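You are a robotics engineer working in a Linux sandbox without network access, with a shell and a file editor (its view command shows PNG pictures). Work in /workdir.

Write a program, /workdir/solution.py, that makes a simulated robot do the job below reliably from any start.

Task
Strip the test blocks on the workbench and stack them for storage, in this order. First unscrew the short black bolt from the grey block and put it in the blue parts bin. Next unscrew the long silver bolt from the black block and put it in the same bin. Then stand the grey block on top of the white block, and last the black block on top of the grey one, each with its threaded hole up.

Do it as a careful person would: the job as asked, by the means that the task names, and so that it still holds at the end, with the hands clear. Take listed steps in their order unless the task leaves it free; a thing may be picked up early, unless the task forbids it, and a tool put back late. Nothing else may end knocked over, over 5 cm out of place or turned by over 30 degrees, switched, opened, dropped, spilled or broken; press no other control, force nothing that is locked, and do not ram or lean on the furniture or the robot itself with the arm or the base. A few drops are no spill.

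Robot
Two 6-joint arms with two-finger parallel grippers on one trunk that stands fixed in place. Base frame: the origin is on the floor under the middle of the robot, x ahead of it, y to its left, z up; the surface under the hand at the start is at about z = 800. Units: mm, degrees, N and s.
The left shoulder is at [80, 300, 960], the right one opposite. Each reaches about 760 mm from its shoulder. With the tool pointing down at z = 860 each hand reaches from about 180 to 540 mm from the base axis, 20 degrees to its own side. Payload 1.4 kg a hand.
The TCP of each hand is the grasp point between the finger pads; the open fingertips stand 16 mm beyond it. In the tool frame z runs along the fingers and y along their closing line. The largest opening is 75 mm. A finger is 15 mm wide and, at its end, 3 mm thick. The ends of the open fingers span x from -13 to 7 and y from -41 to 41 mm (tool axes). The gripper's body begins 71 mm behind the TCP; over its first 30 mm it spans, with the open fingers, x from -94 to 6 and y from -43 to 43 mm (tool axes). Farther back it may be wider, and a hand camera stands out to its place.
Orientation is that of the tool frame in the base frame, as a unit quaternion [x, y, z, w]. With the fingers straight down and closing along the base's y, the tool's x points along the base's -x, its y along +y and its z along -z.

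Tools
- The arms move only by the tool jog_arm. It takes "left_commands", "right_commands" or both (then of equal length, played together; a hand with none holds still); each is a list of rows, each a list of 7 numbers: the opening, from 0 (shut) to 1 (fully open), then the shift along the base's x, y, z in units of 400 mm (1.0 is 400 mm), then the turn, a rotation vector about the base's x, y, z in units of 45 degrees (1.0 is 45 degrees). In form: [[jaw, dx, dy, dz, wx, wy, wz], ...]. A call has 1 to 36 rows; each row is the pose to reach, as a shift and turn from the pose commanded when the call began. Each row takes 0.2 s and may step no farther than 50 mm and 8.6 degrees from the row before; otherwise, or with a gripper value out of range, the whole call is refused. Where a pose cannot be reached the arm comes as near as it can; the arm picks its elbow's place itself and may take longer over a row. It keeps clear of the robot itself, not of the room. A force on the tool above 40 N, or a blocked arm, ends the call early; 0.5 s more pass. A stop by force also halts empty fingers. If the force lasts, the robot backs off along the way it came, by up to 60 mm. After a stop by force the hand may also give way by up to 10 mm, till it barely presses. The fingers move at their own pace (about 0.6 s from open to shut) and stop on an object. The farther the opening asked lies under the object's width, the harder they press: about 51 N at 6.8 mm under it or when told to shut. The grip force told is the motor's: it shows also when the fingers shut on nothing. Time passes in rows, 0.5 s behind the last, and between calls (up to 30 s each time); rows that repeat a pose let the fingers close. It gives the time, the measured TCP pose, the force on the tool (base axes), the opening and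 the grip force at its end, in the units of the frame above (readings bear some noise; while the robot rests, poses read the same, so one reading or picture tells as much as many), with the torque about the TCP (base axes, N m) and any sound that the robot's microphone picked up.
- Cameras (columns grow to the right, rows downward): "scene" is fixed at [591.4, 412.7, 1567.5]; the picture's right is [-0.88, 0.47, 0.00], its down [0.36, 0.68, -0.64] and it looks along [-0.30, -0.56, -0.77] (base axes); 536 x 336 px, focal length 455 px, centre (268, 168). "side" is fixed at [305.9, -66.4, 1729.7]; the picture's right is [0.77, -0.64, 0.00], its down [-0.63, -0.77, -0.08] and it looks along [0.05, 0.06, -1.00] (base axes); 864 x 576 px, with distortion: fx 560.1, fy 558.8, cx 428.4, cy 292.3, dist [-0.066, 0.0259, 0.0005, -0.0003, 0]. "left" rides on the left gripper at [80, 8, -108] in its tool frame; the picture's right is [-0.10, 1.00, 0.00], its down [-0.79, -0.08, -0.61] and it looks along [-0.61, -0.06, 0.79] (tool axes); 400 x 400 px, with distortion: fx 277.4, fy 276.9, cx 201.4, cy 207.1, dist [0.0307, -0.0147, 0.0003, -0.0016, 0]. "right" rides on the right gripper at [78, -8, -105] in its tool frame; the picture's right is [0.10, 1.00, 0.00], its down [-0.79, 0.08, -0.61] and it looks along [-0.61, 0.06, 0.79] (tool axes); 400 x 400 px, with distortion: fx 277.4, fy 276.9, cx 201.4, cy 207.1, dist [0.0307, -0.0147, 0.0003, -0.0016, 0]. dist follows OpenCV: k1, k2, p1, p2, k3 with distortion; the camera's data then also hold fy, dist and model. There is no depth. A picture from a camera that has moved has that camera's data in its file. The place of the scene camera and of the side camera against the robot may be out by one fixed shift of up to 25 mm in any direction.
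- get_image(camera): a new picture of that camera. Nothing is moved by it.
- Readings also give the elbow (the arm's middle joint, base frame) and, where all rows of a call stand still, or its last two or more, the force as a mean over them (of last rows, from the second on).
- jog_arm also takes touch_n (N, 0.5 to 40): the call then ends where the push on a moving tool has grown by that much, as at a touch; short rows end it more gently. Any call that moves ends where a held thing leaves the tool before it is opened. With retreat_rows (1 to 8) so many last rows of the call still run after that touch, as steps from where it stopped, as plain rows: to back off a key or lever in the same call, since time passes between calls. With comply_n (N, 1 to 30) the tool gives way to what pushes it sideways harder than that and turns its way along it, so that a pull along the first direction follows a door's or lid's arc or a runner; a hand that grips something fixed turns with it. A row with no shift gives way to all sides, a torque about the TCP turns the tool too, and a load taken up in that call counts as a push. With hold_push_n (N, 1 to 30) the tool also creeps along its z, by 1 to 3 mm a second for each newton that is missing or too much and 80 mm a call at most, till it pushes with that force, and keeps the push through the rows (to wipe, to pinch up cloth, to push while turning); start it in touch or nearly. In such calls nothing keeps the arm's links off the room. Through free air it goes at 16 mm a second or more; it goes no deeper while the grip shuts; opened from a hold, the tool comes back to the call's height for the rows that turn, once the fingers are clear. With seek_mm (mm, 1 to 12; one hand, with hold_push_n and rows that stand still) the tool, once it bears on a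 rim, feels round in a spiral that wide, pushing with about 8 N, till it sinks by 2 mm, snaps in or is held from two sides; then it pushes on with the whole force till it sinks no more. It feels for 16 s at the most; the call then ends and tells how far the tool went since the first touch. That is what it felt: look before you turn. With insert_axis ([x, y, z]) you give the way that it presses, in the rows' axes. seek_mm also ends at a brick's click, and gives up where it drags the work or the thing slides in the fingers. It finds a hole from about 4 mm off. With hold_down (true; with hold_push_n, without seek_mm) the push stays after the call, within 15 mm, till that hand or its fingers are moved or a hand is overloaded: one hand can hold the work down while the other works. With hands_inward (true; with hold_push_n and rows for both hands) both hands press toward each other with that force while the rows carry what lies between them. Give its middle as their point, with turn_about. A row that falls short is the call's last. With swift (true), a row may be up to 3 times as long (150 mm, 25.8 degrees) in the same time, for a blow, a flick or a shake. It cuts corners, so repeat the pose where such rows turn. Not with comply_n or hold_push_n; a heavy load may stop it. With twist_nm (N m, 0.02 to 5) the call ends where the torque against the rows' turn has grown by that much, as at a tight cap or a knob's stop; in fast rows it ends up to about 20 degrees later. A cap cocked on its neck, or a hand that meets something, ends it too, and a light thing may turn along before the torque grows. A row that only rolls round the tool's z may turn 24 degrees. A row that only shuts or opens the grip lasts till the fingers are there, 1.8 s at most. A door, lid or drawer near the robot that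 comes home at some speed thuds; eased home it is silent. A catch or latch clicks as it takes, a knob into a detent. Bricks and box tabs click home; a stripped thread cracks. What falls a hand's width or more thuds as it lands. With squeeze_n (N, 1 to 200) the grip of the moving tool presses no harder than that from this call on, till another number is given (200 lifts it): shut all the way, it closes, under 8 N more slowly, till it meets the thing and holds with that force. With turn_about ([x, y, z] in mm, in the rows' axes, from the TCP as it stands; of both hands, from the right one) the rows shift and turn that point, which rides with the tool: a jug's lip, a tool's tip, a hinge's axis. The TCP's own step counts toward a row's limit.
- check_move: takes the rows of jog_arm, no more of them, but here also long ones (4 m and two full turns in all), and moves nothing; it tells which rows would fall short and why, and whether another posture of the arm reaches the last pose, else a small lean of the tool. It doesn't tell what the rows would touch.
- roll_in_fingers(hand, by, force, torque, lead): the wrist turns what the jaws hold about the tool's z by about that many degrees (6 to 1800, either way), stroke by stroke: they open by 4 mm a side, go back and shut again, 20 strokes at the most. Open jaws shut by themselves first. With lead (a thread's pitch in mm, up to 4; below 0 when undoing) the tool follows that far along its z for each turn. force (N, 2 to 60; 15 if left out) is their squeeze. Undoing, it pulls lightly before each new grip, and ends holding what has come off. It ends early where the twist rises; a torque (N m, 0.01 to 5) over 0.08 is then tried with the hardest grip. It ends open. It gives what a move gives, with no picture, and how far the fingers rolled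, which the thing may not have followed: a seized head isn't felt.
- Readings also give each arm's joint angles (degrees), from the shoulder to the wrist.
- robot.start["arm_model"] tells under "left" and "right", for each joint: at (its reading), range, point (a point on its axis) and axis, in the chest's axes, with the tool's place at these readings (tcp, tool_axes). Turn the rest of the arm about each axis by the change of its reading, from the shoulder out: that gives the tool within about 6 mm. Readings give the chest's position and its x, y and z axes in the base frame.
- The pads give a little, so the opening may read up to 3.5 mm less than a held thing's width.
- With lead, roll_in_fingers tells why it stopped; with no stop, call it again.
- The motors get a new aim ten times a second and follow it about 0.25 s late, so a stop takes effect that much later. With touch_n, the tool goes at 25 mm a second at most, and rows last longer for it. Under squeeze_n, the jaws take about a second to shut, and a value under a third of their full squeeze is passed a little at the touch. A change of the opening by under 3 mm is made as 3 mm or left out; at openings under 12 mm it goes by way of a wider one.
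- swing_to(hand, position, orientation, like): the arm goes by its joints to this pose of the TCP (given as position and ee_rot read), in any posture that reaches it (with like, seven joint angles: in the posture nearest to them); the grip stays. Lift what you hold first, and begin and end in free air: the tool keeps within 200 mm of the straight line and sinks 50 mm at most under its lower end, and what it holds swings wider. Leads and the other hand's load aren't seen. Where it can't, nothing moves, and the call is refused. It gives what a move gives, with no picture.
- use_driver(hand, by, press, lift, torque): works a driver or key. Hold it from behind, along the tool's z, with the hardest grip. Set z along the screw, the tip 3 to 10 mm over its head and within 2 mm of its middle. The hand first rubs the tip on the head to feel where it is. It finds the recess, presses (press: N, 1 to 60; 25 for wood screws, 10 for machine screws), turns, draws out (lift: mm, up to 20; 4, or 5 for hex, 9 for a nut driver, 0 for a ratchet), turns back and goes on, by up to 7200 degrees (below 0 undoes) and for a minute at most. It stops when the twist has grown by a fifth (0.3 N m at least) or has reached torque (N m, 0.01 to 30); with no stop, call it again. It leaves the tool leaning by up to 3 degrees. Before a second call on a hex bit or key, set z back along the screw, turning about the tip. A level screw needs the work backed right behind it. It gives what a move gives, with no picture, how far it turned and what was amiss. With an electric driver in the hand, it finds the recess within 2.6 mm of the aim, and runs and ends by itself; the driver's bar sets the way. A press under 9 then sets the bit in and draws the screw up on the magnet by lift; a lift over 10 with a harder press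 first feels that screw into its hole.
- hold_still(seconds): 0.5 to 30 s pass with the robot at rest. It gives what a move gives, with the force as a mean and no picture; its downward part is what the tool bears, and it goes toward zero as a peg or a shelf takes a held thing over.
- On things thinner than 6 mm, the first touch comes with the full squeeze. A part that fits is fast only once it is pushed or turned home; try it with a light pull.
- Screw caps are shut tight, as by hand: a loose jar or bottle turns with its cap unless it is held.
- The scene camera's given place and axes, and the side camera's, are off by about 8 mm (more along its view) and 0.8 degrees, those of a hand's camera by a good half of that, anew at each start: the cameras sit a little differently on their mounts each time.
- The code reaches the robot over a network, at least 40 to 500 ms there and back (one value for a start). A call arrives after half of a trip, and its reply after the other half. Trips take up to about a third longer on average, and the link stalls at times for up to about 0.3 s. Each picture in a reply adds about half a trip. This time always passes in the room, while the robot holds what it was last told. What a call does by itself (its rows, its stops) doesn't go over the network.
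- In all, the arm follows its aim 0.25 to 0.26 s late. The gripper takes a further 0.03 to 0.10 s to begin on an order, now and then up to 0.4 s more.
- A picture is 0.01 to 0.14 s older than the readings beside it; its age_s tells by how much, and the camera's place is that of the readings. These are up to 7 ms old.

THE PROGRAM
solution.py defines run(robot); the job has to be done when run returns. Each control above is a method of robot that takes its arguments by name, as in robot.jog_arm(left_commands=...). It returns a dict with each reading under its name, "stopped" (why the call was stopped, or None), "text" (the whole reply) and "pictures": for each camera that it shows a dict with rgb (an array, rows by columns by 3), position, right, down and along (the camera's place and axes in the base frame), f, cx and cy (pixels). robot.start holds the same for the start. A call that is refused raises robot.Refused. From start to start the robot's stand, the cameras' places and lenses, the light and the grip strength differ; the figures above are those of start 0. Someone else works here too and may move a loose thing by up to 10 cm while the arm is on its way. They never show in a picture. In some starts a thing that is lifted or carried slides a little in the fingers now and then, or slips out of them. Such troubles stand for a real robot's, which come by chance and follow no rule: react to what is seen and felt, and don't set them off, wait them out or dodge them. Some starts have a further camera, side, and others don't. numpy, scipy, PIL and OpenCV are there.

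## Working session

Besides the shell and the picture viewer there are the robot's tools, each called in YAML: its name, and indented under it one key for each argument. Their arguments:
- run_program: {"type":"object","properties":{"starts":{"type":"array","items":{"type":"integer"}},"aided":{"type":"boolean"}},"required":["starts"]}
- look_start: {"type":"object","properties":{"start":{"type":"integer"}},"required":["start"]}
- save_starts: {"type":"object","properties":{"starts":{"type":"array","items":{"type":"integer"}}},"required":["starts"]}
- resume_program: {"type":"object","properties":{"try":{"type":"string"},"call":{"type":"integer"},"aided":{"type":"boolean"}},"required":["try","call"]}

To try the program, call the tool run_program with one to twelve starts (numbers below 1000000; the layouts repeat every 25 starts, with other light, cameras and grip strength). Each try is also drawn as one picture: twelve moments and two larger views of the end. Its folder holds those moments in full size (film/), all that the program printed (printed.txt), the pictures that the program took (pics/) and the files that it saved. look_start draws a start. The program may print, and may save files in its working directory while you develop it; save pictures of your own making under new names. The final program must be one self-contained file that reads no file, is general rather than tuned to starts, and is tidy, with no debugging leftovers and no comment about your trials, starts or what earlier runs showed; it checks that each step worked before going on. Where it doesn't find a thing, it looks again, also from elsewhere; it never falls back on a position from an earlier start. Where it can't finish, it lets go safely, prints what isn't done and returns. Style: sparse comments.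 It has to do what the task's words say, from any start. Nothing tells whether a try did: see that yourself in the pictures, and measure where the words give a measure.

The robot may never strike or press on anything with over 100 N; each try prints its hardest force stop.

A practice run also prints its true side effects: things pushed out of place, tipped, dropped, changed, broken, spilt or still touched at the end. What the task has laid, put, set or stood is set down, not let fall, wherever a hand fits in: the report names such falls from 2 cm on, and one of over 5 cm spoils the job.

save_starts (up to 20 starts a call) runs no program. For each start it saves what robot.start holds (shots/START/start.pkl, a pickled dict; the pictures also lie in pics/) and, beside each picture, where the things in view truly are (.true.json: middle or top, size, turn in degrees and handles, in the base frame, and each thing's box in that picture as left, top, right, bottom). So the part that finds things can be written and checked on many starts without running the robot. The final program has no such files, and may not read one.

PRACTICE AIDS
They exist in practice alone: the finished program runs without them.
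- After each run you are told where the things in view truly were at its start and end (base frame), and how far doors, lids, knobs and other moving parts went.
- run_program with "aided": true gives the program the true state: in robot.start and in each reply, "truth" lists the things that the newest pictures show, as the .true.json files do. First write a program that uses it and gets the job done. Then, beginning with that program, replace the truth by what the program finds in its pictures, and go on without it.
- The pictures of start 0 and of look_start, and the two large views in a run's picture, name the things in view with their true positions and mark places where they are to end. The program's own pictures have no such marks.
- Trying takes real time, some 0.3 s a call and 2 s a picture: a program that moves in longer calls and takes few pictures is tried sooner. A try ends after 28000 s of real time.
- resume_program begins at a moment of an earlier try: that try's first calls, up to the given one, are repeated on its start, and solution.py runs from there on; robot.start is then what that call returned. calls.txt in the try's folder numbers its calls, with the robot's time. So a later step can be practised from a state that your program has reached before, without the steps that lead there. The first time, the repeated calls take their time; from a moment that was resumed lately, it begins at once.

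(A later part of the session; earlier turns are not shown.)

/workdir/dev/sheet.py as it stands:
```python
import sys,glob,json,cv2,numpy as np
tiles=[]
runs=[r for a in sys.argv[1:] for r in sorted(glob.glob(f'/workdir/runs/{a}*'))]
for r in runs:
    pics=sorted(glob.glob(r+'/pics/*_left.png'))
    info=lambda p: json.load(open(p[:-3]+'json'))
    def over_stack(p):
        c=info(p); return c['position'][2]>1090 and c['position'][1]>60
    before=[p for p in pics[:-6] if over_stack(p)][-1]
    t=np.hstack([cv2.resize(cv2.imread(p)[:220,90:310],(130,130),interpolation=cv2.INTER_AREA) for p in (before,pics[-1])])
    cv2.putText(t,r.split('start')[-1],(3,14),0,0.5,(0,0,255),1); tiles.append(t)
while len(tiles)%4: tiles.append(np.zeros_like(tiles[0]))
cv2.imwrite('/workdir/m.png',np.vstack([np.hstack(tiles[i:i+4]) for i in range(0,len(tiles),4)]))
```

run_program:
  starts: [970000,971001,972002,973005,974006,975007,976008,977011,978012,979013,980014,981015]

```text
start 970000: the program ran to its end; ended at 732 s after 361 calls; force stops 0; side effects: none; picture: runs/042_start970000/film.png
truly, at the start (base frame, mm): test block middle [380.0, 0.0, 834.0], turned -90.0 degrees; short bolt middle [372.0, -18.0, 870.0], turned -90.0 degrees; parts bin middle [539.0, -100.0, 838.0], turned -90.0 degrees; test block middle [380.0, -200.0, 834.0], turned -90.0 degrees; long bolt middle [372.0, -218.0, 880.0], turned -90.0 degrees; test block middle [500.0, 120.0, 834.0], turned -90.0 degrees; dowel pin middle [522.0, -679.0, 831.0], turned -90.0 degrees; dowel pin middle [522.0, -707.0, 831.0], turned -90.0 degrees; bench scale tare button middle [509.0, 723.0, 819.0], slid to -0.0 (shut 0.0, open 2.0)
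truly, at the end (base frame, mm): test block middle [503.0, 120.0, 901.0], turned 0.0 degrees; short bolt middle [554.0, -102.0, 808.0], turned 101.0 degrees; parts bin middle [544.0, -99.0, 838.0], turned -90.0 degrees; test block middle [502.0, 116.0, 967.0], turned -90.0 degrees; long bolt middle [548.0, -81.0, 807.0], turned -67.0 degrees; test block middle [500.0, 120.0, 834.0], turned -90.0 degrees; dowel pin middle [522.0, -679.0, 831.0], turned -90.0 degrees; dowel pin middle [522.0, -707.0, 831.0], turned -90.0 degrees
truly, parts that move: bench scale tare button slides from 0 (shut) to 2 (open) mm: -0 at the start, -0 to -0 on the way, -0 at the end; vise release button slides from 0 (shut) to 6 (open) mm: -0 at the start, -0 to -0 on the way, -0 at the end; vise handle turns from 0 (shut) to 360 (open) degrees: 0 at the start, 0 to 0 on the way, 0 at the end; vise jaw slides from 0 (shut) to 97 (open) mm: 61.6 at the start, 61.6 to 61.6 on the way, 61.6 at the end
Done.

start 971001: the program ran to its end; ended at 864 s after 417 calls; force stops 0; side effects: none; picture: runs/042_start971001/film.png
truly, at the start (base frame, mm): test block middle [430.0, 0.0, 834.0], turned -90.0 degrees; short bolt middle [422.0, -18.0, 870.0], turned -90.0 degrees; parts bin middle [589.0, -100.0, 838.0], turned -90.0 degrees; test block middle [430.0, -200.0, 834.0], turned -90.0 degrees; long bolt middle [422.0, -218.0, 880.0], turned -90.0 degrees; test block middle [550.0, 120.0, 834.0], turned -90.0 degrees; dowel pin middle [572.0, -679.0, 831.0], turned -90.0 degrees
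truly, at the end (base frame, mm): test block middle [555.0, 120.0, 901.0], turned 1.0 degrees; short bolt middle [574.0, -95.0, 808.0], turned -155.0 degrees; parts bin middle [593.0, -99.0, 838.0], turned -90.0 degrees; test block middle [556.0, 117.0, 968.0], turned 3.0 degrees; long bolt middle [605.0, -117.0, 807.0], turned 116.0 degrees; test block middle [550.0, 120.0, 834.0], turned -90.0 degrees
truly, parts that move: vise release button slides from 0 (shut) to 6 (open) mm: -0 at the start, -0 to -0 on the way, -0 at the end; vise handle turns from 0 (shut) to 360 (open) degrees: 0 at the start, 0 to 0 on the way, 0 at the end; vise jaw slides from 0 (shut) to 97 (open) mm: 61.6 at the start, 61.6 to 61.6 on the way, 61.6 at the end
Done.

start 972002: the program ran to its end; ended at 894 s after 389 calls; force stops 0; side effects: none; picture: runs/042_start972002/film.png
truly, at the start (base frame, mm): test block middle [430.0, 50.0, 834.0], turned -90.0 degrees; short bolt middle [422.0, 32.0, 870.0], turned -90.0 degrees; parts bin middle [589.0, -50.0, 838.0], turned -90.0 degrees; test block middle [430.0, -150.0, 834.0], turned -90.0 degrees; long bolt middle [422.0, -168.0, 880.0], turned -90.0 degrees; test block middle [550.0, 170.0, 834.0], turned -90.0 degrees; dowel pin middle [572.0, -629.0, 831.0], turned -90.0 degrees; dowel pin middle [572.0, -657.0, 831.0], turned -90.0 degrees; dowel pin middle [572.0, -685.0, 831.0], turned -90.0 degrees; pin rack middle [572.0, -685.0, 811.0], turned -90.0 degrees
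truly, at the end (base frame, mm): test block middle [551.0, 170.0, 901.0], turned 0.0 degrees; short bolt middle [567.0, -48.0, 807.0], turned -166.0 degrees; parts bin middle [594.0, -48.0, 838.0], turned -91.0 degrees; test block middle [545.0, 169.0, 967.0], turned -90.0 degrees; long bolt middle [573.0, -43.0, 813.0], turned -162.0 degrees; test block middle [550.0, 170.0, 834.0], turned -90.0 degrees; dowel pin middle [572.0, -629.0, 831.0], turned -90.0 degrees; dowel pin middle [572.0, -657.0, 831.0], turned -90.0 degrees
truly, parts that move: vise release button slides from 0 (shut) to 6 (open) mm: -0 at the start, -0 to -0 on the way, -0 at the end; vise handle turns from 0 (shut) to 360 (open) degrees: 0 at the start, 0 to 0 on the way, 0 at the end; vise jaw slides from 0 (shut) to 97 (open) mm: 61.6 at the start, 61.6 to 61.6 on the way, 61.6 at the end
Done.

start 973005: the program ran to its end; ended at 919 s after 454 calls; force stops 0; side effects: none; picture: runs/042_start973005/film.png
truly, at the start (base frame, mm): test block middle [430.0, 50.0, 834.0], turned -90.0 degrees; short bolt middle [422.0, 32.0, 870.0], turned -90.0 degrees; parts bin middle [589.0, -50.0, 838.0], turned -90.0 degrees; test block middle [430.0, -150.0, 834.0], turned -90.0 degrees; long bolt middle [422.0, -168.0, 880.0], turned -90.0 degrees; test block middle [550.0, 170.0, 834.0], turned -90.0 degrees
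truly, at the end (base frame, mm): test block middle [551.0, 171.0, 901.0], turned 0.0 degrees; short bolt middle [561.0, -65.0, 808.0], turned 113.0 degrees; parts bin middle [592.0, -49.0, 838.0], turned -90.0 degrees; test block middle [552.0, 169.0, 967.0], turned -1.0 degrees; long bolt middle [578.0, -18.0, 807.0], turned 0.0 degrees; test block middle [550.0, 170.0, 834.0], turned -90.0 degrees; dowel pin middle [572.0, -629.0, 831.0], turned -90.0 degrees; dowel pin middle [572.0, -657.0, 831.0], turned -90.0 degrees
truly, parts that move: vise release button slides from 0 (shut) to 6 (open) mm: -0 at the start, -0 to -0 on the way, -0 at the end; vise handle turns from 0 (shut) to 360 (open) degrees: 0 at the start, 0 to 0 on the way, 0 at the end; vise jaw slides from 0 (shut) to 97 (open) mm: 61.6 at the start, 61.6 to 61.6 on the way, 61.6 at the end
Trouble while unscrewing the bolt of the black block: the right hand is held up
Done.

start 974006: the program ran to its end; ended at 766 s after 364 calls; force stops 0; side effects: none; picture: runs/042_start974006/film.png
truly, at the start (base frame, mm): test block middle [380.0, 0.0, 834.0], turned -90.0 degrees; short bolt middle [372.0, -18.0, 870.0], turned -90.0 degrees; parts bin middle [539.0, -100.0, 838.0], turned -90.0 degrees; test block middle [380.0, -200.0, 834.0], turned -90.0 degrees; long bolt middle [372.0, -218.0, 880.0], turned -90.0 degrees; test block middle [500.0, 120.0, 834.0], turned -90.0 degrees; dowel pin middle [522.0, -679.0, 831.0], turned -90.0 degrees
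truly, at the end (base frame, mm): test block middle [501.0, 119.0, 901.0], turned 0.0 degrees; short bolt middle [517.0, -94.0, 808.0], turned -89.0 degrees; parts bin middle [542.0, -99.0, 838.0], turned -90.0 degrees; test block middle [503.0, 115.0, 967.0], turned 0.0 degrees; long bolt middle [536.0, -101.0, 807.0], turned -81.0 degrees; test block middle [500.0, 120.0, 834.0], turned -90.0 degrees; dowel pin middle [522.0, -679.0, 831.0], turned -90.0 degrees; dowel pin middle [522.0, -707.0, 831.0], turned -90.0 degrees
truly, parts that move: vise release button slides from 0 (shut) to 6 (open) mm: -0 at the start, -0 to -0 on the way, -0 at the end; vise handle turns from 0 (shut) to 360 (open) degrees: 0 at the start, 0 to 0 on the way, 0 at the end; vise jaw slides from 0 (shut) to 97 (open) mm: 61.6 at the start, 61.6 to 61.6 on the way, 61.6 at the end
Done.

start 975007: the program ran to its end; ended at 867 s after 438 calls; force stops 0; side effects: none; picture: runs/042_start975007/film.png
truly, at the start (base frame, mm): test block middle [430.0, 0.0, 834.0], turned -90.0 degrees; short bolt middle [422.0, -18.0, 870.0], turned -90.0 degrees; parts bin middle [589.0, -100.0, 838.0], turned -90.0 degrees; test block middle [430.0, -200.0, 834.0], turned -90.0 degrees; long bolt middle [422.0, -218.0, 880.0], turned -90.0 degrees; test block middle [550.0, 120.0, 834.0], turned -90.0 degrees; dowel pin middle [572.0, -679.0, 831.0], turned -90.0 degrees; dowel pin middle [572.0, -707.0, 831.0], turned -90.0 degrees
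truly, at the end (base frame, mm): test block middle [551.0, 119.0, 900.0], turned 89.0 degrees; short bolt middle [573.0, -93.0, 808.0], turned 87.0 degrees; parts bin middle [590.0, -100.0, 838.0], turned -90.0 degrees; test block middle [552.0, 118.0, 967.0], turned 91.0 degrees; long bolt middle [590.0, -101.0, 807.0], turned -80.0 degrees; test block middle [550.0, 120.0, 834.0], turned -90.0 degrees
truly, parts that move: vise release button slides from 0 (shut) to 6 (open) mm: -0 at the start, -0 to -0 on the way, -0 at the end; vise handle turns from 0 (shut) to 360 (open) degrees: 0 at the start, 0 to 0 on the way, 0 at the end; vise jaw slides from 0 (shut) to 97 (open) mm: 61.6 at the start, 61.6 to 61.6 on the way, 61.6 at the end
Trouble while unscrewing the bolt of the grey block: the grey block is not where it was
Done.

start 976008: the program ran to its end; ended at 809 s after 412 calls; force stops 0; side effects: none; picture: runs/042_start976008/film.png
truly, at the start (base frame, mm): test block middle [430.0, 50.0, 834.0], turned -90.0 degrees; short bolt middle [422.0, 32.0, 870.0], turned -90.0 degrees; parts bin middle [589.0, -50.0, 838.0], turned -90.0 degrees; test block middle [430.0, -150.0, 834.0], turned -90.0 degrees; long bolt middle [422.0, -168.0, 880.0], turned -90.0 degrees; test block middle [550.0, 170.0, 834.0], turned -90.0 degrees
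truly, at the end (base frame, mm): test block middle [552.0, 169.0, 901.0], turned 0.0 degrees; short bolt middle [562.0, -57.0, 808.0], turned 91.0 degrees; parts bin middle [591.0, -50.0, 838.0], turned -90.0 degrees; test block middle [552.0, 166.0, 967.0], turned 180.0 degrees; long bolt middle [568.0, -40.0, 807.0], turned -12.0 degrees; test block middle [550.0, 170.0, 834.0], turned -90.0 degrees; dowel pin middle [572.0, -629.0, 831.0], turned -90.0 degrees; dowel pin middle [572.0, -657.0, 831.0], turned -90.0 degrees
truly, parts that move: vise release button slides from 0 (shut) to 6 (open) mm: -0 at the start, -0 to -0 on the way, -0 at the end; vise handle turns from 0 (shut) to 360 (open) degrees: 0 at the start, 0 to 0 on the way, 0 at the end; vise jaw slides from 0 (shut) to 97 (open) mm: 61.6 at the start, 61.6 to 61.6 on the way, 61.6 at the end
Done.

start 977011: the program ran to its end; ended at 800 s after 422 calls; force stops 0; side effects: none; picture: runs/042_start977011/film.png
truly, at the start (base frame, mm): test block middle [430.0, 50.0, 834.0], turned -90.0 degrees; short bolt middle [422.0, 32.0, 870.0], turned -90.0 degrees; parts bin middle [589.0, -50.0, 838.0], turned -90.0 degrees; test block middle [430.0, -150.0, 834.0], turned -90.0 degrees; long bolt middle [422.0, -168.0, 880.0], turned -90.0 degrees; test block middle [550.0, 170.0, 834.0], turned -90.0 degrees; dowel pin middle [572.0, -629.0, 831.0], turned -90.0 degrees; dowel pin middle [572.0, -657.0, 831.0], turned -90.0 degrees; dowel pin middle [572.0, -685.0, 831.0], turned -90.0 degrees; pin rack middle [572.0, -685.0, 811.0], turned -90.0 degrees
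truly, at the end (base frame, mm): test block middle [550.0, 172.0, 900.0], turned 0.0 degrees; short bolt middle [583.0, -57.0, 808.0], turned -157.0 degrees; parts bin middle [595.0, -48.0, 838.0], turned -90.0 degrees; test block middle [553.0, 169.0, 967.0], turned -1.0 degrees; long bolt middle [576.0, -43.0, 807.0], turned -46.0 degrees; test block middle [550.0, 170.0, 834.0], turned -90.0 degrees; dowel pin middle [572.0, -629.0, 831.0], turned -90.0 degrees; dowel pin middle [572.0, -657.0, 831.0], turned -90.0 degrees
truly, parts that move: vise release button slides from 0 (shut) to 6 (open) mm: -0 at the start, -0 to -0 on the way, -0 at the end; vise handle turns from 0 (shut) to 360 (open) degrees: 0 at the start, 0 to 0 on the way, 0 at the end; vise jaw slides from 0 (shut) to 97 (open) mm: 61.6 at the start, 61.6 to 61.6 on the way, 61.6 at the end
Done.

start 978012: the program ran to its end; ended at 853 s after 450 calls; force stops 0; side effects: none; picture: runs/042_start978012/film.png
truly, at the start (base frame, mm): test block middle [430.0, 0.0, 834.0], turned -90.0 degrees; short bolt middle [422.0, -18.0, 870.0], turned -90.0 degrees; parts bin middle [589.0, -100.0, 838.0], turned -90.0 degrees; test block middle [430.0, -200.0, 834.0], turned -90.0 degrees; long bolt middle [422.0, -218.0, 880.0], turned -90.0 degrees; test block middle [550.0, 120.0, 834.0], turned -90.0 degrees; dowel pin middle [572.0, -679.0, 831.0], turned -90.0 degrees; dowel pin middle [572.0, -707.0, 831.0], turned -90.0 degrees
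truly, at the end (base frame, mm): test block middle [553.0, 121.0, 901.0], turned -1.0 degrees; short bolt middle [572.0, -114.0, 808.0], turned -106.0 degrees; parts bin middle [592.0, -99.0, 838.0], turned -90.0 degrees; test block middle [550.0, 115.0, 967.0], turned -1.0 degrees; long bolt middle [591.0, -75.0, 807.0], turned 174.0 degrees; test block middle [550.0, 120.0, 834.0], turned -90.0 degrees
truly, parts that move: vise release button slides from 0 (shut) to 6 (open) mm: -0 at the start, -0 to -0 on the way, -0 at the end; vise handle turns from 0 (shut) to 360 (open) degrees: 0 at the start, 0 to 0 on the way, 0 at the end; vise jaw slides from 0 (shut) to 97 (open) mm: 61.6 at the start, 61.6 to 61.6 on the way, 61.6 at the end
Done.

start 979013: the program ran to its end; ended at 859 s after 470 calls; force stops 0; side effects: none; picture: runs/042_start979013/film.png
truly, at the start (base frame, mm): test block middle [430.0, 50.0, 834.0], turned -90.0 degrees; short bolt middle [422.0, 32.0, 870.0], turned -90.0 degrees; parts bin middle [589.0, -50.0, 838.0], turned -90.0 degrees; test block middle [430.0, -150.0, 834.0], turned -90.0 degrees; long bolt middle [422.0, -168.0, 880.0], turned -90.0 degrees; test block middle [550.0, 170.0, 834.0], turned -90.0 degrees; dowel pin middle [572.0, -629.0, 831.0], turned -90.0 degrees; pin rack middle [572.0, -685.0, 811.0], turned -90.0 degrees
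truly, at the end (base frame, mm): test block middle [556.0, 168.0, 901.0], turned -1.0 degrees; short bolt middle [580.0, -60.0, 808.0], turned 88.0 degrees; parts bin middle [591.0, -49.0, 838.0], turned -90.0 degrees; test block middle [554.0, 166.0, 967.0], turned -2.0 degrees; long bolt middle [565.0, -48.0, 807.0], turned -49.0 degrees; test block middle [550.0, 170.0, 834.0], turned -90.0 degrees; dowel pin middle [572.0, -629.0, 831.0], turned -90.0 degrees; dowel pin middle [572.0, -657.0, 831.0], turned -90.0 degrees
truly, parts that move: vise release button slides from 0 (shut) to 6 (open) mm: -0 at the start, -0 to -0 on the way, -0 at the end; vise handle turns from 0 (shut) to 360 (open) degrees: 0 at the start, 0 to 0 on the way, 0 at the end; vise jaw slides from 0 (shut) to 97 (open) mm: 61.6 at the start, 61.6 to 61.6 on the way, 61.6 at the end
Trouble while stacking the grey block: stopped in row 12 (left hand): the held thing left the tool; the commanded pose is now the measured one
Done.

start 980014: the program ran to its end; ended at 1033 s after 449 calls; force stops 0; side effects: none; picture: runs/042_start980014/film.png
truly, at the start (base frame, mm): test block middle [430.0, 0.0, 834.0], turned -90.0 degrees; short bolt middle [422.0, -18.0, 870.0], turned -90.0 degrees; parts bin middle [589.0, -100.0, 838.0], turned -90.0 degrees; test block middle [430.0, -200.0, 834.0], turned -90.0 degrees; long bolt middle [422.0, -218.0, 880.0], turned -90.0 degrees; test block middle [550.0, 120.0, 834.0], turned -90.0 degrees; dowel pin middle [572.0, -679.0, 831.0], turned -90.0 degrees
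truly, at the end (base frame, mm): test block middle [553.0, 120.0, 901.0], turned 0.0 degrees; short bolt middle [577.0, -97.0, 808.0], turned -174.0 degrees; parts bin middle [592.0, -99.0, 838.0], turned -90.0 degrees; test block middle [554.0, 117.0, 967.0], turned -1.0 degrees; long bolt middle [599.0, -106.0, 807.0], turned 21.0 degrees; test block middle [550.0, 120.0, 834.0], turned -90.0 degrees
truly, parts that move: vise release button slides from 0 (shut) to 6 (open) mm: -0 at the start, -0 to -0 on the way, -0 at the end; vise handle turns from 0 (shut) to 360 (open) degrees: 0 at the start, 0 to 0 on the way, 0 at the end; vise jaw slides from 0 (shut) to 97 (open) mm: 61.6 at the start, 61.6 to 61.6 on the way, 61.6 at the end
Done.

start 981015: the program ran to its end; ended at 822 s after 391 calls; force stops 0; side effects: none; picture: runs/042_start981015/film.png
truly, at the start (base frame, mm): test block middle [430.0, 50.0, 834.0], turned -90.0 degrees; short bolt middle [422.0, 32.0, 870.0], turned -90.0 degrees; parts bin middle [589.0, -50.0, 838.0], turned -90.0 degrees; test block middle [430.0, -150.0, 834.0], turned -90.0 degrees; long bolt middle [422.0, -168.0, 880.0], turned -90.0 degrees; test block middle [550.0, 170.0, 834.0], turned -90.0 degrees; dowel pin middle [572.0, -629.0, 831.0], turned -90.0 degrees; dowel pin middle [572.0, -657.0, 831.0], turned -90.0 degrees; pin rack middle [572.0, -685.0, 811.0], turned -90.0 degrees
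truly, at the end (base frame, mm): test block middle [550.0, 171.0, 900.0], turned 0.0 degrees; short bolt middle [566.0, -49.0, 807.0], turned -173.0 degrees; parts bin middle [591.0, -50.0, 838.0], turned -90.0 degrees; test block middle [551.0, 167.0, 967.0], turned 0.0 degrees; long bolt middle [572.0, -53.0, 813.0], turned 81.0 degrees; test block middle [550.0, 170.0, 834.0], turned -90.0 degrees; dowel pin middle [572.0, -629.0, 831.0], turned -90.0 degrees; dowel pin middle [572.0, -657.0, 831.0], turned -90.0 degrees
truly, parts that move: vise release button slides from 0 (shut) to 6 (open) mm: -0 at the start, -0 to -0 on the way, -0 at the end; vise handle turns from 0 (shut) to 360 (open) degrees: 0 at the start, 0 to 0 on the way, 0 at the end; vise jaw slides from 0 (shut) to 97 (open) mm: 61.6 at the start, 61.6 to 61.6 on the way, 61.6 at the end
Done.
```

```bash
cd /workdir && cmp solution.py dev/final_v4.py && echo same && wc -l solution.py && python dev/sheet.py 042 && ls -la m.png && ls
```

```text
same
1674 solution.py
-rw-r--r-- 1 agent agent 640958 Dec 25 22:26 m.png
dev
m.png
mont.py
pics
runs
shots
solution.py
start0
summ.py
```

View /workdir/m.png

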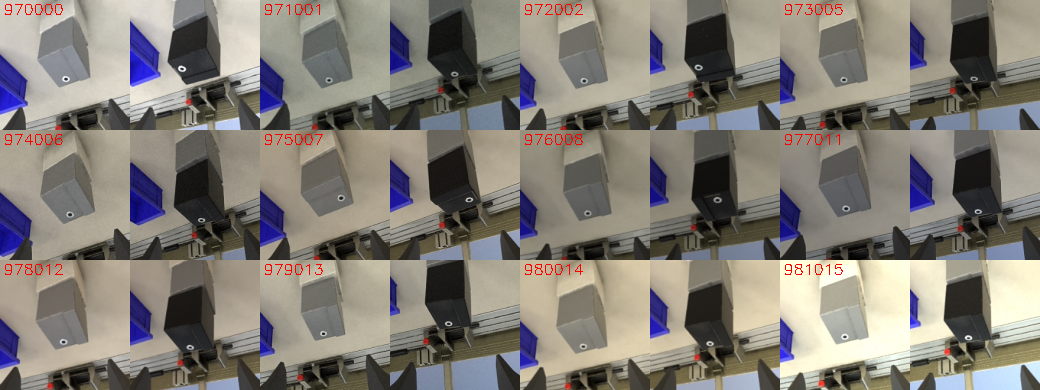

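```bash
cd /workdir && ls runs | tail -15; for s in 973005 975007 979013; do d=$(ls -d runs/*042*/*$s* runs/*042*$s* 2>/dev/null | head -1); echo "== $s $d"; ls $d; cat $d/printed.txt | head -40; done
```

```text
041_start3
041_start37
041_start919015
042_start970000
042_start971001
042_start972002
042_start973005
042_start974006
042_start975007
042_start976008
042_start977011
042_start978012
042_start979013
042_start980014
042_start981015
== 973005 runs/042_start973005
calls.txt
film
film.png
pics
printed.txt
solution.py
Trouble while unscrewing the bolt of the black block: the right hand is held up
Done.
== 975007 runs/042_start975007
calls.txt
film
film.png
pics
printed.txt
solution.py
Trouble while unscrewing the bolt of the grey block: the grey block is not where it was
Done.
== 979013 runs/042_start979013
calls.txt
film
film.png
pics
printed.txt
solution.py
Trouble while stacking the grey block: stopped in row 12 (left hand): the held thing left the tool; the commanded pose is now the measured one
Done.
```

```bash
cd /workdir && grep -n "open(\|pickle\|truth\|imwrite\|import \|print(" solution.py | head -60; echo; grep -n "#" solution.py | head -60
```

```text
6:import functools
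7:import itertools
9:import cv2
10:import numpy as np
11:from scipy import ndimage
12:from scipy.optimize import least_squares
13:from scipy.spatial import ConvexHull
14:from scipy.spatial.transform import Rotation
1655:                print(f"Trouble while {doing}: {why}")
1667:                    print(f"Trouble while clearing the {hand.name} hand: {why}")
1674:    print("Not done: " + "; ".join(job.undone) if job.undone else "Done.")

18:STEP = np.array([12.0, 2.6])  # the top is lower by the second number on the hole's side of this x
20:BOLTS = {"grey": (30.0, 18.0), "black": (49.0, 37.0)}  # length, and head above the block when screwed in
25:WORK_AREA = (np.array([495.0, 0.0]), np.array([225.0, 400.0]))  # middle and half size
263:        self.load = None  # points of what it holds, in the tool frame
321:        rows = 1 + int(np.ptp(bends) / 2.5) if min(bends) < 30 else 1  # a nearly stretched arm swings if hurried
843:PRESS = 3.0  # how far a stroke is aimed downward, to keep the block flat on the bench
844:THREAD = 9.8  # from this far out on, a bolt is tried with a pull after each stroke
845:NEAREST = 350.0  # blocks are not set down closer to the robot than this
874:        self.rough = set()  # blocks that were last seen from afar
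876:        self.heads = {name: head for name, (_, head) in BOLTS.items()}  # bolts that are still in their blocks
1008:        if fixed and stack_at is not None:  # too far off to tell a block's level
1105:        self.binned = {}  # where each bolt shows in the bin
1106:        self.placed = 1  # how many blocks of the stack are known to be well set
1107:        self.dead_ends = []  # where a bolt seemed to lie but none could be taken
1110:        self.refuge = None  # where a block that hangs over the stack can be lowered instead
1112:    # Carrying blocks
1258:        likings = (0, 4, 8, 4) if name == ORDER[1] else (3, 0, 3, 0)  # crossed steps make the stack lean less
1322:    # Bolts
1427:                if due is not None:  # a grip beside the bolt's axis makes the block creep
1592:    # The whole job
```

View /workdir/runs/042_start973005/film.png

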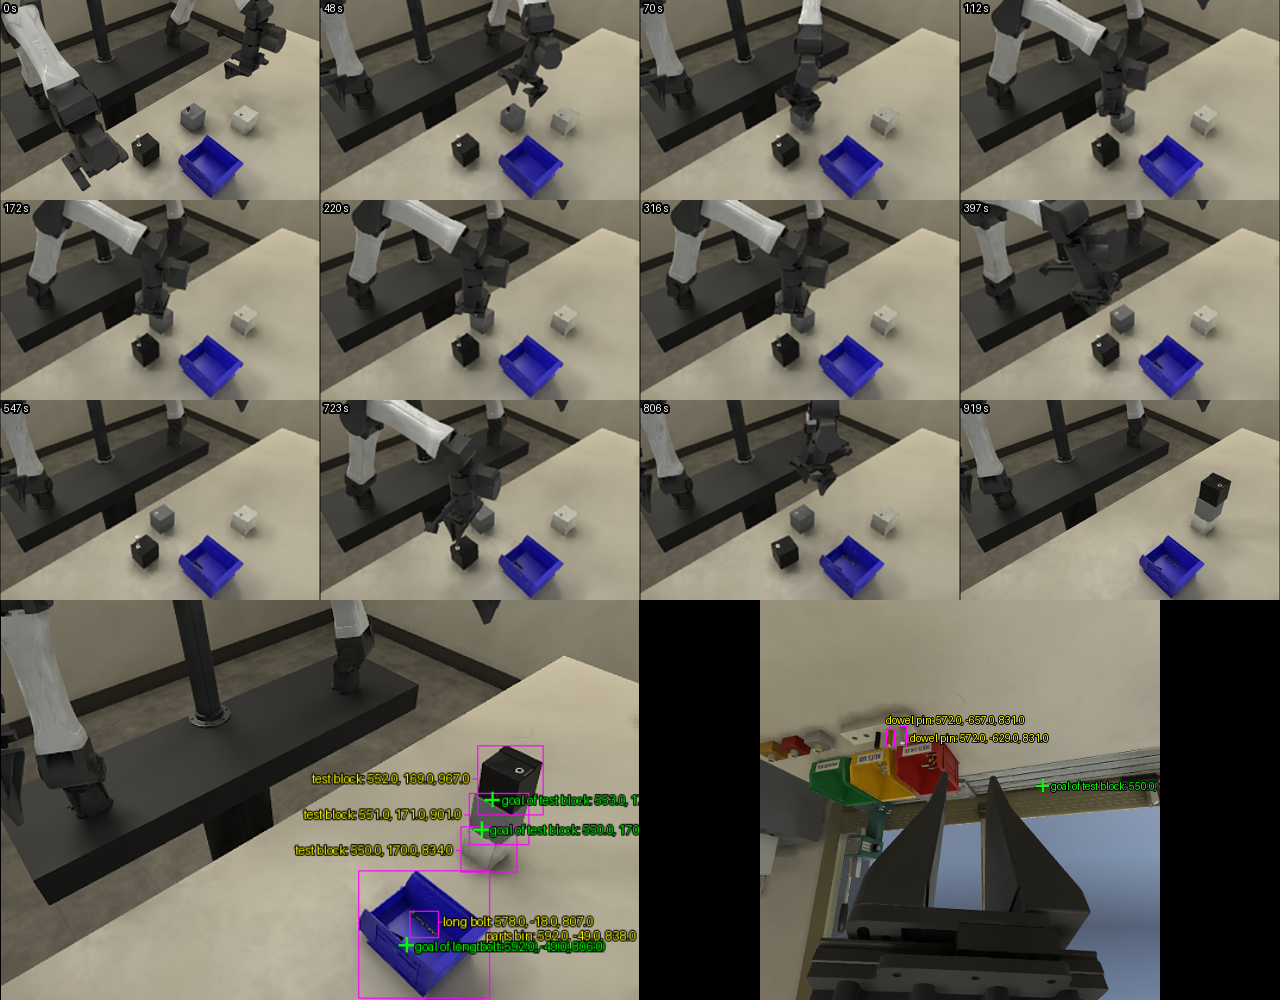

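View /workdir/runs/042_start975007/film.png

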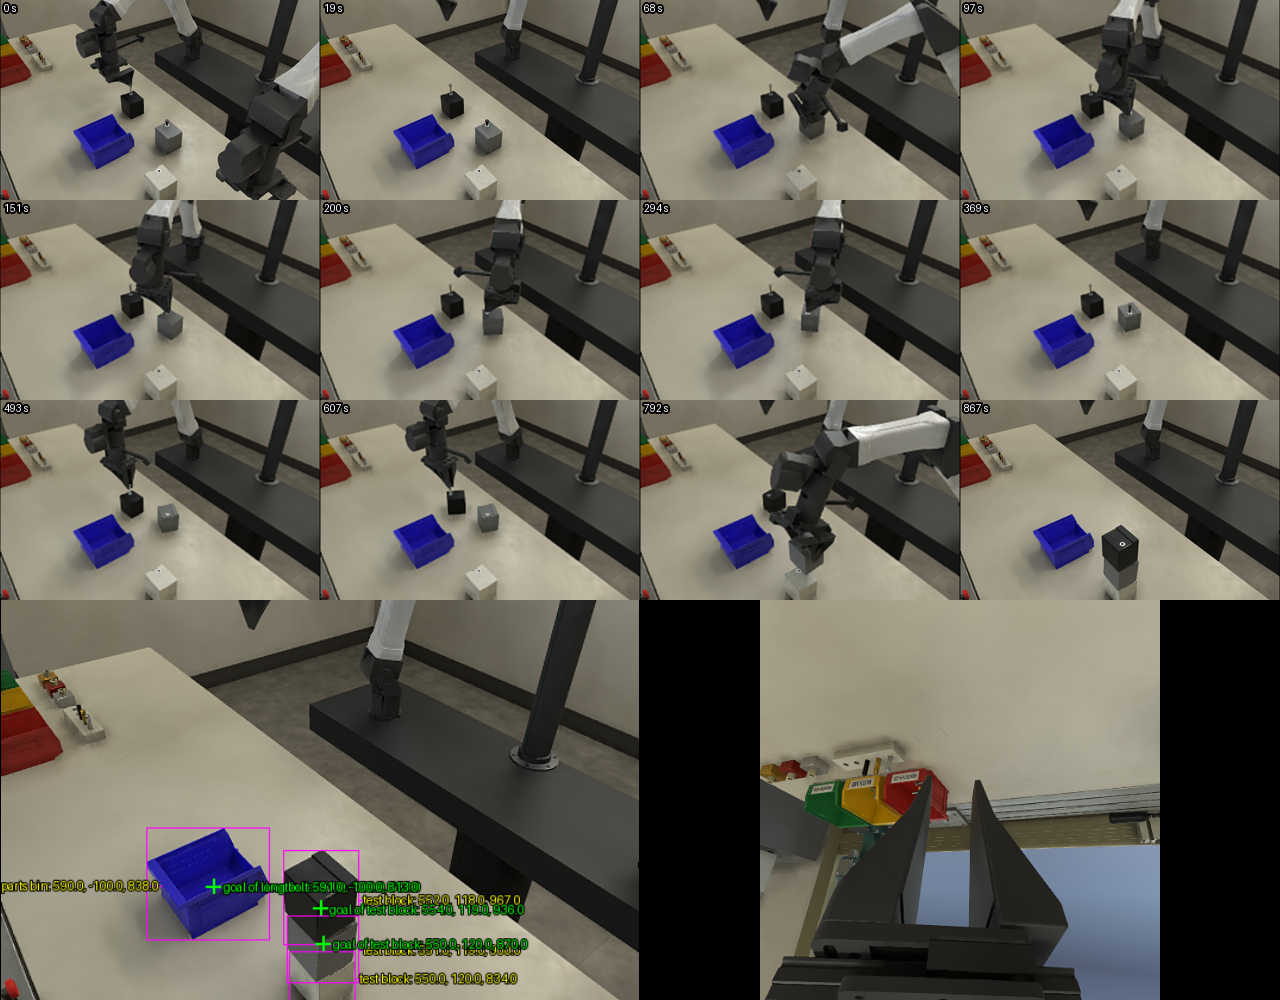

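```bash
cd /workdir && grep -n "held up\|not where it was" solution.py; sed -n 255,420p solution.py; wc -l runs/042_start973005/calls.txt runs/042_start975007/calls.txt; head -5 runs/042_start973005/calls.txt | cut -c1-300
```

```text
340:                raise Trouble(f"the {self.name} hand is held up")
1092:            raise Trouble(f"the {name} block is not where it was")
1504:                raise Trouble("the bin is not where it was")
class Hand:
    def __init__(self, rig, name):
        self.rig, self.name = rig, name
        self.sign = 1 if name == "left" else -1
        self.chain = Chain(rig.state["arm_model"][name], np.array(rig.state["chest position"]))
        self.jaw = self.opening
        self.nominal = inv(self.pose) @ View(rig.state["pictures"][name]).T
        self.mount = self.nominal
        self.load = None  # points of what it holds, in the tool frame
        self.width = 0.0

    def read(self, key):
        return self.rig.state[f"{self.name}_{key}"]

    @property
    def pose(self):
        return pose(Rotation.from_quat(self.read("ee_rot")).as_matrix(), self.read("position"))

    @property
    def joints(self):
        return np.array(self.read("joint angles"))[self.chain.use]

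    @property
    def opening(self):
        return float(self.read("opening"))

    def margin(self, T):
        return self.chain.margin(self.chain.inverse(T))

    def eased(self, T, most):
        """T with the tool leaning by up to most degrees more, where T would stretch the arm."""
        poses = [T @ pose(rot([0, -lean, 0])) for lean in np.linspace(0, most, 7)]
        return max(poses, key=lambda P: min(self.margin(P), 20))

    @property
    def holds(self):
        return self.load is not None and self.opening > max(2.5, self.width - 8)

    def play(self, origin, path, **options):
        """Send the poses of path as rows relative to origin."""
        for i in range(0, len(path), 36):
            part = path[i:i + 36]
            rows = [[float(np.clip(self.jaw / FULL, 0, 1)), *((T[:3, 3] - origin[:3, 3]) / 400).tolist(),
                     *(rotvec(T[:3, :3] @ origin[:3, :3].T) / 45).tolist()] for T in part]
            reply = self.rig.call("jog_arm", **{self.name + "_commands": rows}, **options)
            if reply["stopped"]:
                raise Trouble(reply["stopped"])
            if self.load is not None and not self.holds:
                raise Trouble(f"the {self.name} hand has lost what it held")
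            origin = part[-1]

    def follow(self, curve, step, turn, rows=1):
        """Run along curve(s), s from 0 to 1, easing in and out."""
        origin = curve(0.0)
        for n in range(rows, 400):
            s = np.arange(1, n + 1) / n
            path = [curve(t) for t in 0.5 * s + 0.25 * (1 - np.cos(np.pi * s))]
            worst = max(max(norm(b[:3, 3] - a[:3, 3]) / step, norm(rotvec(b[:3, :3] @ a[:3, :3].T)) / turn)
                        for a, b in zip([origin] + path, path))
            if worst <= 1:
                return self.play(origin, path)

    def line(self, T, step=25.0, turn=7.0):
        A = self.pose
        d, w = T[:3, 3] - A[:3, 3], rotvec(T[:3, :3] @ A[:3, :3].T)
        bends = [self.chain.bend(self.chain.inverse(P)) for P in (A, T)]
        rows = 1 + int(np.ptp(bends) / 2.5) if min(bends) < 30 else 1  # a nearly stretched arm swings if hurried
        return self.follow(lambda s: pose(rot(w * s) @ A[:3, :3], A[:3, 3] + d * s), step, turn, rows)

    def sweep(self, route, step=40.0, turn=8.0):
        """Go through the joint angles in route."""
        route = np.array([self.joints, *route])
        way = np.r_[0, np.cumsum(np.linalg.norm(np.diff(route, axis=0) * [1, 1, 1, 0.6, 0.6, 0.5], axis=1) + 1e-3)]
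        return self.follow(lambda s: self.chain.forward([np.interp(s * way[-1], way, q) for q in route.T]), step, turn)

    def settle(self, T, tol=1.2, tries=3):
        """Work off what the soft joints leave undone."""
        unanswered = np.zeros(3)
        for _ in range(tries):
            A = self.pose
            if norm(T[:3, 3] - A[:3, 3]) < tol and norm(rotvec(T[:3, :3] @ A[:3, :3].T)) < 1.0:
                break
            self.line(T)
            unanswered += T[:3, 3] - self.pose[:3, 3]
            if norm(unanswered[:2]) > 26 or not -24 < unanswered[2] < 70:
                raise Trouble(f"the {self.name} hand is held up")

    def move(self, T, step=20.0, tol=1.2, tries=3):
        self.line(T, step)
        self.settle(T, tol, tries)

    def lift(self, height):
        """Raise a load, under which the soft joints give way at first."""
        goal = shifted(self.pose, height * UP)
        for _ in range(5):
            self.line(goal, 12)
            if goal[2, 3] - self.pose[2, 3] < 6:
                return
        raise Trouble(f"the {self.name} hand cannot lift its load")

    def lower(self, most, step=4.0):
        """Sink until the hand or its load rests on something; returns whether it does."""
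        top, lags = self.pose[:3, 3], [0.0, 0.0]
        while top[2] - self.pose[2, 3] < most:
            aside = limited(0.7 * (top - self.pose[:3, 3])[:2], 3.0)
            self.line(shifted(self.pose, [*aside, -step]), step / 2)
            lags.append(step * (len(lags) - 1) - (top[2] - self.pose[2, 3]))
            steady = all(-step < lost < 1.7 * step for lost in np.diff(lags[-4:]))
            if steady and lags[-1] > 13 and lags[-1] - lags[-3] > 1.3 * step:
                return True
        return False

    def grip(self, width, **options):
        self.jaw = width
        self.play(np.eye(4), [np.eye(4)] * 2, **options)

    def take(self, points):
        self.load, self.width = points, self.opening

    def release(self, width=FULL):
        self.load = None
        self.grip(width)

    def heading(self, p):
        d = np.asarray(p)[:2] - self.chain.points[0][:2]
        return np.degrees(np.arctan2(d[1], d[0]))

    def outline(self):
        """Convex pieces that cover the whole arm, in the base frame."""
        frames = self.chain.frames(self.joints)
        joints = [apply(frames[i], self.chain.points[i]) for i in (1, 2, 3)]
        cube = box_points([-45] * 3, [45] * 3)
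        links = [np.r_[a + cube, b + cube] for a, b in zip(joints, joints[1:])]
        return links + [apply(self.pose, part) for part in gripper_parts(self.opening) + WRIST_PARTS]

    def look(self):
        view = View(self.rig.call("get_image", camera=self.name)["pictures"][self.name])
        view.tool = view.T @ inv(self.nominal)
        view.T = view.tool @ self.mount
        for part in gripper_parts(self.opening):
            view.hide(apply(view.tool, part))
        for other in self.rig.hands:
            for part in other.outline() if other is not self else []:
                if apply(inv(view.T), part)[:, 2].min() > 20:
                    view.hide(part, 8)
        return view


def box_points(lo, hi):
    return np.array([[x, y, z] for x in (lo[0], hi[0]) for y in (lo[1], hi[1]) for z in (lo[2], hi[2])], float)


def gripper_parts(opening):
    """Convex pieces of the gripper in the tool frame: two fingers and the body."""
    finger = np.array([[7, 0, 16], [7, 4, 16], [-6, 0, 16], [-6, 4, 16], [7, 14, -18], [7, 25, -38], [7, 26, -70],
                       [7, 0, -70], [-50, 0, -28], [-50, 25, -38], [-60, 0, -70], [-60, 26, -70]], float)
    finger[:, 1] += opening / 2
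    return [finger, finger * [1, -1, 1], box_points([-94, -64, -100], [12, 64, -64])]


WRIST_PARTS = [box_points([-94, -40, -260], [0, 40, -100]), box_points([-130, -35, -205], [-94, 35, -130]),
               np.r_[box_points([62, -26, -128], [98, 26, -90]), box_points([0, -8, -150], [1, 8, -130])]]


@functools.lru_cache(None)
def gripper_cloud(opening):
  454 runs/042_start973005/calls.txt
  438 runs/042_start975007/calls.txt
  892 total
1 1.5 s jog_arm
2 3.0 s jog_arm
3 4.5 s jog_arm
4 4.8 s get_image
5 6.4 s jog_arm
```

```bash
cd /workdir && awk '$2>390 && $2<620' runs/042_start973005/calls.txt | awk '{printf "%s:%s:%s  ", $1,$2,$4} END{print ""}'; ls runs/042_start973005/pics | grep png | tr '\n' ' '; echo; echo; awk '$2>60 && $2<420' runs/042_start975007/calls.txt | awk '{printf "%s:%s:%s  ", $1,$2,$4} END{print ""}'; ls runs/042_start975007/pics | grep png | tr '\n' ' '; cat mont.py
```

```text
175:391.9:jog_arm  176:392.1:get_image  177:397.3:jog_arm  178:397.5:get_image  179:402.7:jog_arm  180:402.9:get_image  181:404.4:jog_arm  182:405.3:jog_arm  183:406.2:jog_arm  184:407.1:jog_arm  185:407.3:get_image  186:408.5:jog_arm  187:409.4:jog_arm  188:410.4:jog_arm  189:410.6:get_image  190:413.6:jog_arm  191:418.9:jog_arm  192:424.4:jog_arm  193:424.6:get_image  194:425.8:jog_arm  195:426.7:jog_arm  196:426.9:get_image  197:429.9:jog_arm  198:435.2:jog_arm  199:440.7:jog_arm  200:440.9:get_image  201:442.1:jog_arm  202:444.8:jog_arm  203:450.2:jog_arm  204:456.5:jog_arm  205:456.7:get_image  206:457.9:jog_arm  207:460.6:jog_arm  208:466.0:jog_arm  209:471.9:jog_arm  210:472.1:get_image  211:473.3:jog_arm  212:476.0:jog_arm  213:481.3:jog_arm  214:487.3:jog_arm  215:487.5:get_image  216:488.7:jog_arm  217:491.4:jog_arm  218:496.7:jog_arm  219:502.4:jog_arm  220:502.6:get_image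  221:503.8:jog_arm  222:504.7:jog_arm  223:507.4:jog_arm  224:512.7:jog_arm  225:514.7:jog_arm  226:514.9:get_image  227:517.9:jog_arm  228:519.0:jog_arm  229:522.0:jog_arm  230:523.3:jog_arm  231:523.5:get_image  232:524.9:jog_arm  233:526.0:jog_arm  234:527.2:jog_arm  235:528.9:jog_arm  236:530.0:jog_arm  237:536.6:jog_arm  238:539.2:jog_arm  239:539.4:get_image  240:542.0:jog_arm  241:544.6:jog_arm  242:544.8:get_image  243:547.5:jog_arm  244:547.7:get_image  245:548.0:get_image  246:573.8:jog_arm  247:574.0:get_image  248:578.7:jog_arm  249:578.9:get_image  250:580.2:jog_arm  251:581.2:jog_arm  252:582.1:jog_arm  253:583.0:jog_arm  254:583.2:get_image  255:584.6:jog_arm  256:585.5:jog_arm  257:586.4:jog_arm  258:586.6:get_image  259:587.8:jog_arm  260:588.7:jog_arm  261:591.4:jog_arm  262:596.7:jog_arm  263:602.2:jog_arm  264:602.4:get_image  265:603.6:jog_arm  266:604.5:jog_arm  267:607.2:jog_arm  268:612.5:jog_arm  269:618.0:jog_arm  270:618.2:get_image  271:619.4:jog_arm  
000_left.png 000_right.png 000_scene.png 000_side.png 004_left.png 007_right.png 010_left.png 015_right.png 017_side.png 018_scene.png 021_left.png 023_left.png 029_left.png 036_left.png 046_left.png 048_left.png 066_right.png 069_right.png 074_right.png 080_right.png 086_right.png 092_right.png 100_right.png 107_right.png 113_right.png 121_right.png 128_right.png 134_right.png 141_right.png 148_right.png 154_right.png 160_right.png 165_right.png 171_right.png 177_right.png 182_right.png 186_right.png 189_right.png 192_right.png 195_right.png 210_right.png 213_right.png 215_right.png 220_right.png 224_right.png 229_right.png 232_right.png 236_right.png 242_right.png 248_right.png 253_right.png 259_right.png 265_right.png 271_right.png 279_left.png 282_right.png 285_side.png 286_scene.png 288_right.png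 291_right.png 296_right.png 300_right.png 306_right.png 313_right.png 318_right.png 324_right.png 329_right.png 335_right.png 342_right.png 347_right.png 353_right.png 357_right.png 363_right.png 366_right.png 370_right.png 374_right.png 378_right.png 382_right.png 385_right.png 403_right.png 406_left.png 408_left.png 411_left.png 416_left.png 421_left.png 429_left.png 431_left.png 433_left.png 435_left.png 440_left.png 453_left.png 455_left.png 457_left.png 459_left.png 464_left.png 471_left.png 479_left.png 481_left.png 483_left.png 486_left.png 491_left.png 503_left.png 

36:60.1:jog_arm  37:60.9:jog_arm  38:61.0:get_image  39:62.7:jog_arm  40:62.8:get_image  41:64.0:jog_arm  42:64.9:jog_arm  43:65.9:jog_arm  44:67.1:jog_arm  45:68.4:jog_arm  46:69.6:jog_arm  47:70.9:jog_arm  48:72.1:jog_arm  49:73.4:jog_arm  50:75.9:jog_arm  51:82.1:jog_arm  52:85.4:jog_arm  53:85.5:get_image  54:91.3:jog_arm  55:91.5:get_image  56:92.9:jog_arm  57:93.7:jog_arm  58:93.9:get_image  59:95.3:jog_arm  60:96.1:jog_arm  61:97.0:jog_arm  62:97.8:jog_arm  63:97.9:get_image  64:100.1:jog_arm  65:101.0:jog_arm  66:103.2:jog_arm  67:108.5:jog_arm  68:113.9:jog_arm  69:114.0:get_image  70:115.3:jog_arm  71:115.4:get_image  72:119.2:jog_arm  73:121.4:jog_arm  74:126.7:jog_arm  75:132.1:jog_arm  76:132.2:get_image  77:134.3:jog_arm  78:136.5:jog_arm  79:141.7:jog_arm  80:147.2:jog_arm  81:147.3:get_image  82:148.5:jog_arm  83:150.7:jog_arm  84:155.9:jog_arm  85:161.5:jog_arm  86:161.6:get_image  87:162.8:jog_arm  88:163.6:jog_arm  89:165.9:jog_arm  90:171.1:jog_arm  91:176.6:jog_arm  92:176.7:get_image  93:177.8:jog_arm  94:180.1:jog_arm  95:185.4:jog_arm  96:190.8:jog_arm  97:191.0:get_image  98:192.1:jog_arm  99:194.3:jog_arm  100:199.6:jog_arm  101:205.0:jog_arm  102:205.1:get_image  103:206.2:jog_arm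  104:208.9:jog_arm  105:214.1:jog_arm  106:220.0:jog_arm  107:220.1:get_image  108:221.4:jog_arm  109:223.6:jog_arm  110:228.9:jog_arm  111:234.3:jog_arm  112:234.4:get_image  113:238.4:jog_arm  114:240.6:jog_arm  115:245.8:jog_arm  116:251.3:jog_arm  117:251.4:get_image  118:253.4:jog_arm  119:254.2:jog_arm  120:256.5:jog_arm  121:261.7:jog_arm  122:267.2:jog_arm  123:267.3:get_image  124:269.4:jog_arm  125:271.6:jog_arm  126:276.8:jog_arm  127:282.3:jog_arm  128:282.4:get_image  129:286.3:jog_arm  130:288.5:jog_arm  131:293.8:jog_arm  132:299.2:jog_arm  133:299.3:get_image  134:303.0:jog_arm  135:305.2:jog_arm  136:310.4:jog_arm  137:315.9:jog_arm  138:316.0:get_image  139:319.8:jog_arm  140:322.0:jog_arm  141:327.2:jog_arm  142:332.7:jog_arm  143:332.8:get_image  144:336.1:jog_arm  145:338.4:jog_arm  146:343.6:jog_arm  147:349.0:jog_arm  148:349.2:get_image  149:352.4:jog_arm  150:354.0:jog_arm  151:355.1:jog_arm  152:358.4:jog_arm  153:360.8:jog_arm  154:360.9:get_image  155:363.5:jog_arm  156:365.9:jog_arm  157:366.1:get_image  158:368.6:jog_arm  159:368.8:get_image  160:369.0:get_image  161:392.2:jog_arm  162:392.4:get_image  163:398.6:jog_arm  164:398.8:get_image  165:400.2:jog_arm  166:401.0:jog_arm  167:401.1:get_image  168:402.4:jog_arm  169:403.2:jog_arm  170:404.1:jog_arm  171:404.9:jog_arm  172:405.0:get_image  173:409.2:jog_arm  174:411.6:jog_arm  175:416.9:jog_arm  176:417.0:get_image  177:418.6:jog_arm  178:419.4:jog_arm  
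000_left.png 000_right.png 000_scene.png 000_side.png 004_left.png 007_right.png 010_left.png 014_right.png 017_side.png 018_scene.png 021_left.png 023_left.png 029_left.png 037_left.png 045_left.png 048_left.png 064_right.png 067_right.png 070_right.png 076_right.png 084_right.png 086_right.png 093_right.png 099_right.png 106_right.png 113_right.png 119_right.png 125_right.png 131_right.png 137_right.png 143_right.png 150_right.png 156_right.png 162_right.png 168_right.png 174_right.png 180_right.png 186_left.png 189_right.png 192_side.png 193_scene.png 196_right.png 198_right.png 201_right.png 206_right.png 211_right.png 215_right.png 218_right.png 221_right.png 224_right.png 242_right.png 244_right.png 247_right.png 252_right.png 257_right.png 262_right.png 269_right.png 274_right.png 280_right.png 287_right.png 292_right.png 297_right.png 303_right.png 308_right.png 314_right.png 319_right.png 325_right.png 330_right.png 336_right.png 341_right.png 345_right.png 348_right.png 352_right.png 357_right.png 361_right.png 364_right.png 367_right.png 371_right.png 389_right.png 392_left.png 394_left.png 396_left.png 399_left.png 405_left.png 410_left.png 412_left.png 414_left.png 417_left.png 421_left.png 433_left.png 435_left.png 437_left.png 439_left.png 444_left.png 452_left.png 461_left.png 463_left.png 466_left.png 468_left.png 473_left.png 485_left.png import pickle,cv2,numpy as np,sys
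def mont(ims,cols,w=None):
    h0=max(i.shape[0] for i in ims); w0=max(i.shape[1] for i in ims)
    rows=(len(ims)+cols-1)//cols
    M=np.zeros((rows*h0,cols*w0,3),np.uint8)
    for k,i in enumerate(ims):
        M[k//cols*h0:k//cols*h0+i.shape[0],k%cols*w0:k%cols*w0+i.shape[1]]=i
    return M
if __name__=='__main__':
  for part in range(3):
    ims=[]
    for s in range(part*12,part*12+12):
        d=pickle.load(open(f'shots/{s}/start.pkl','rb'))
        im=d['pictures']['scene']['rgb'][...,::-1].copy()
        cv2.putText(im,str(s),(5,20),0,0.7,(0,255,255),2)
        ims.append(im)
    cv2.imwrite(f'/tmp/m{part}.png',mont(ims,3))
```

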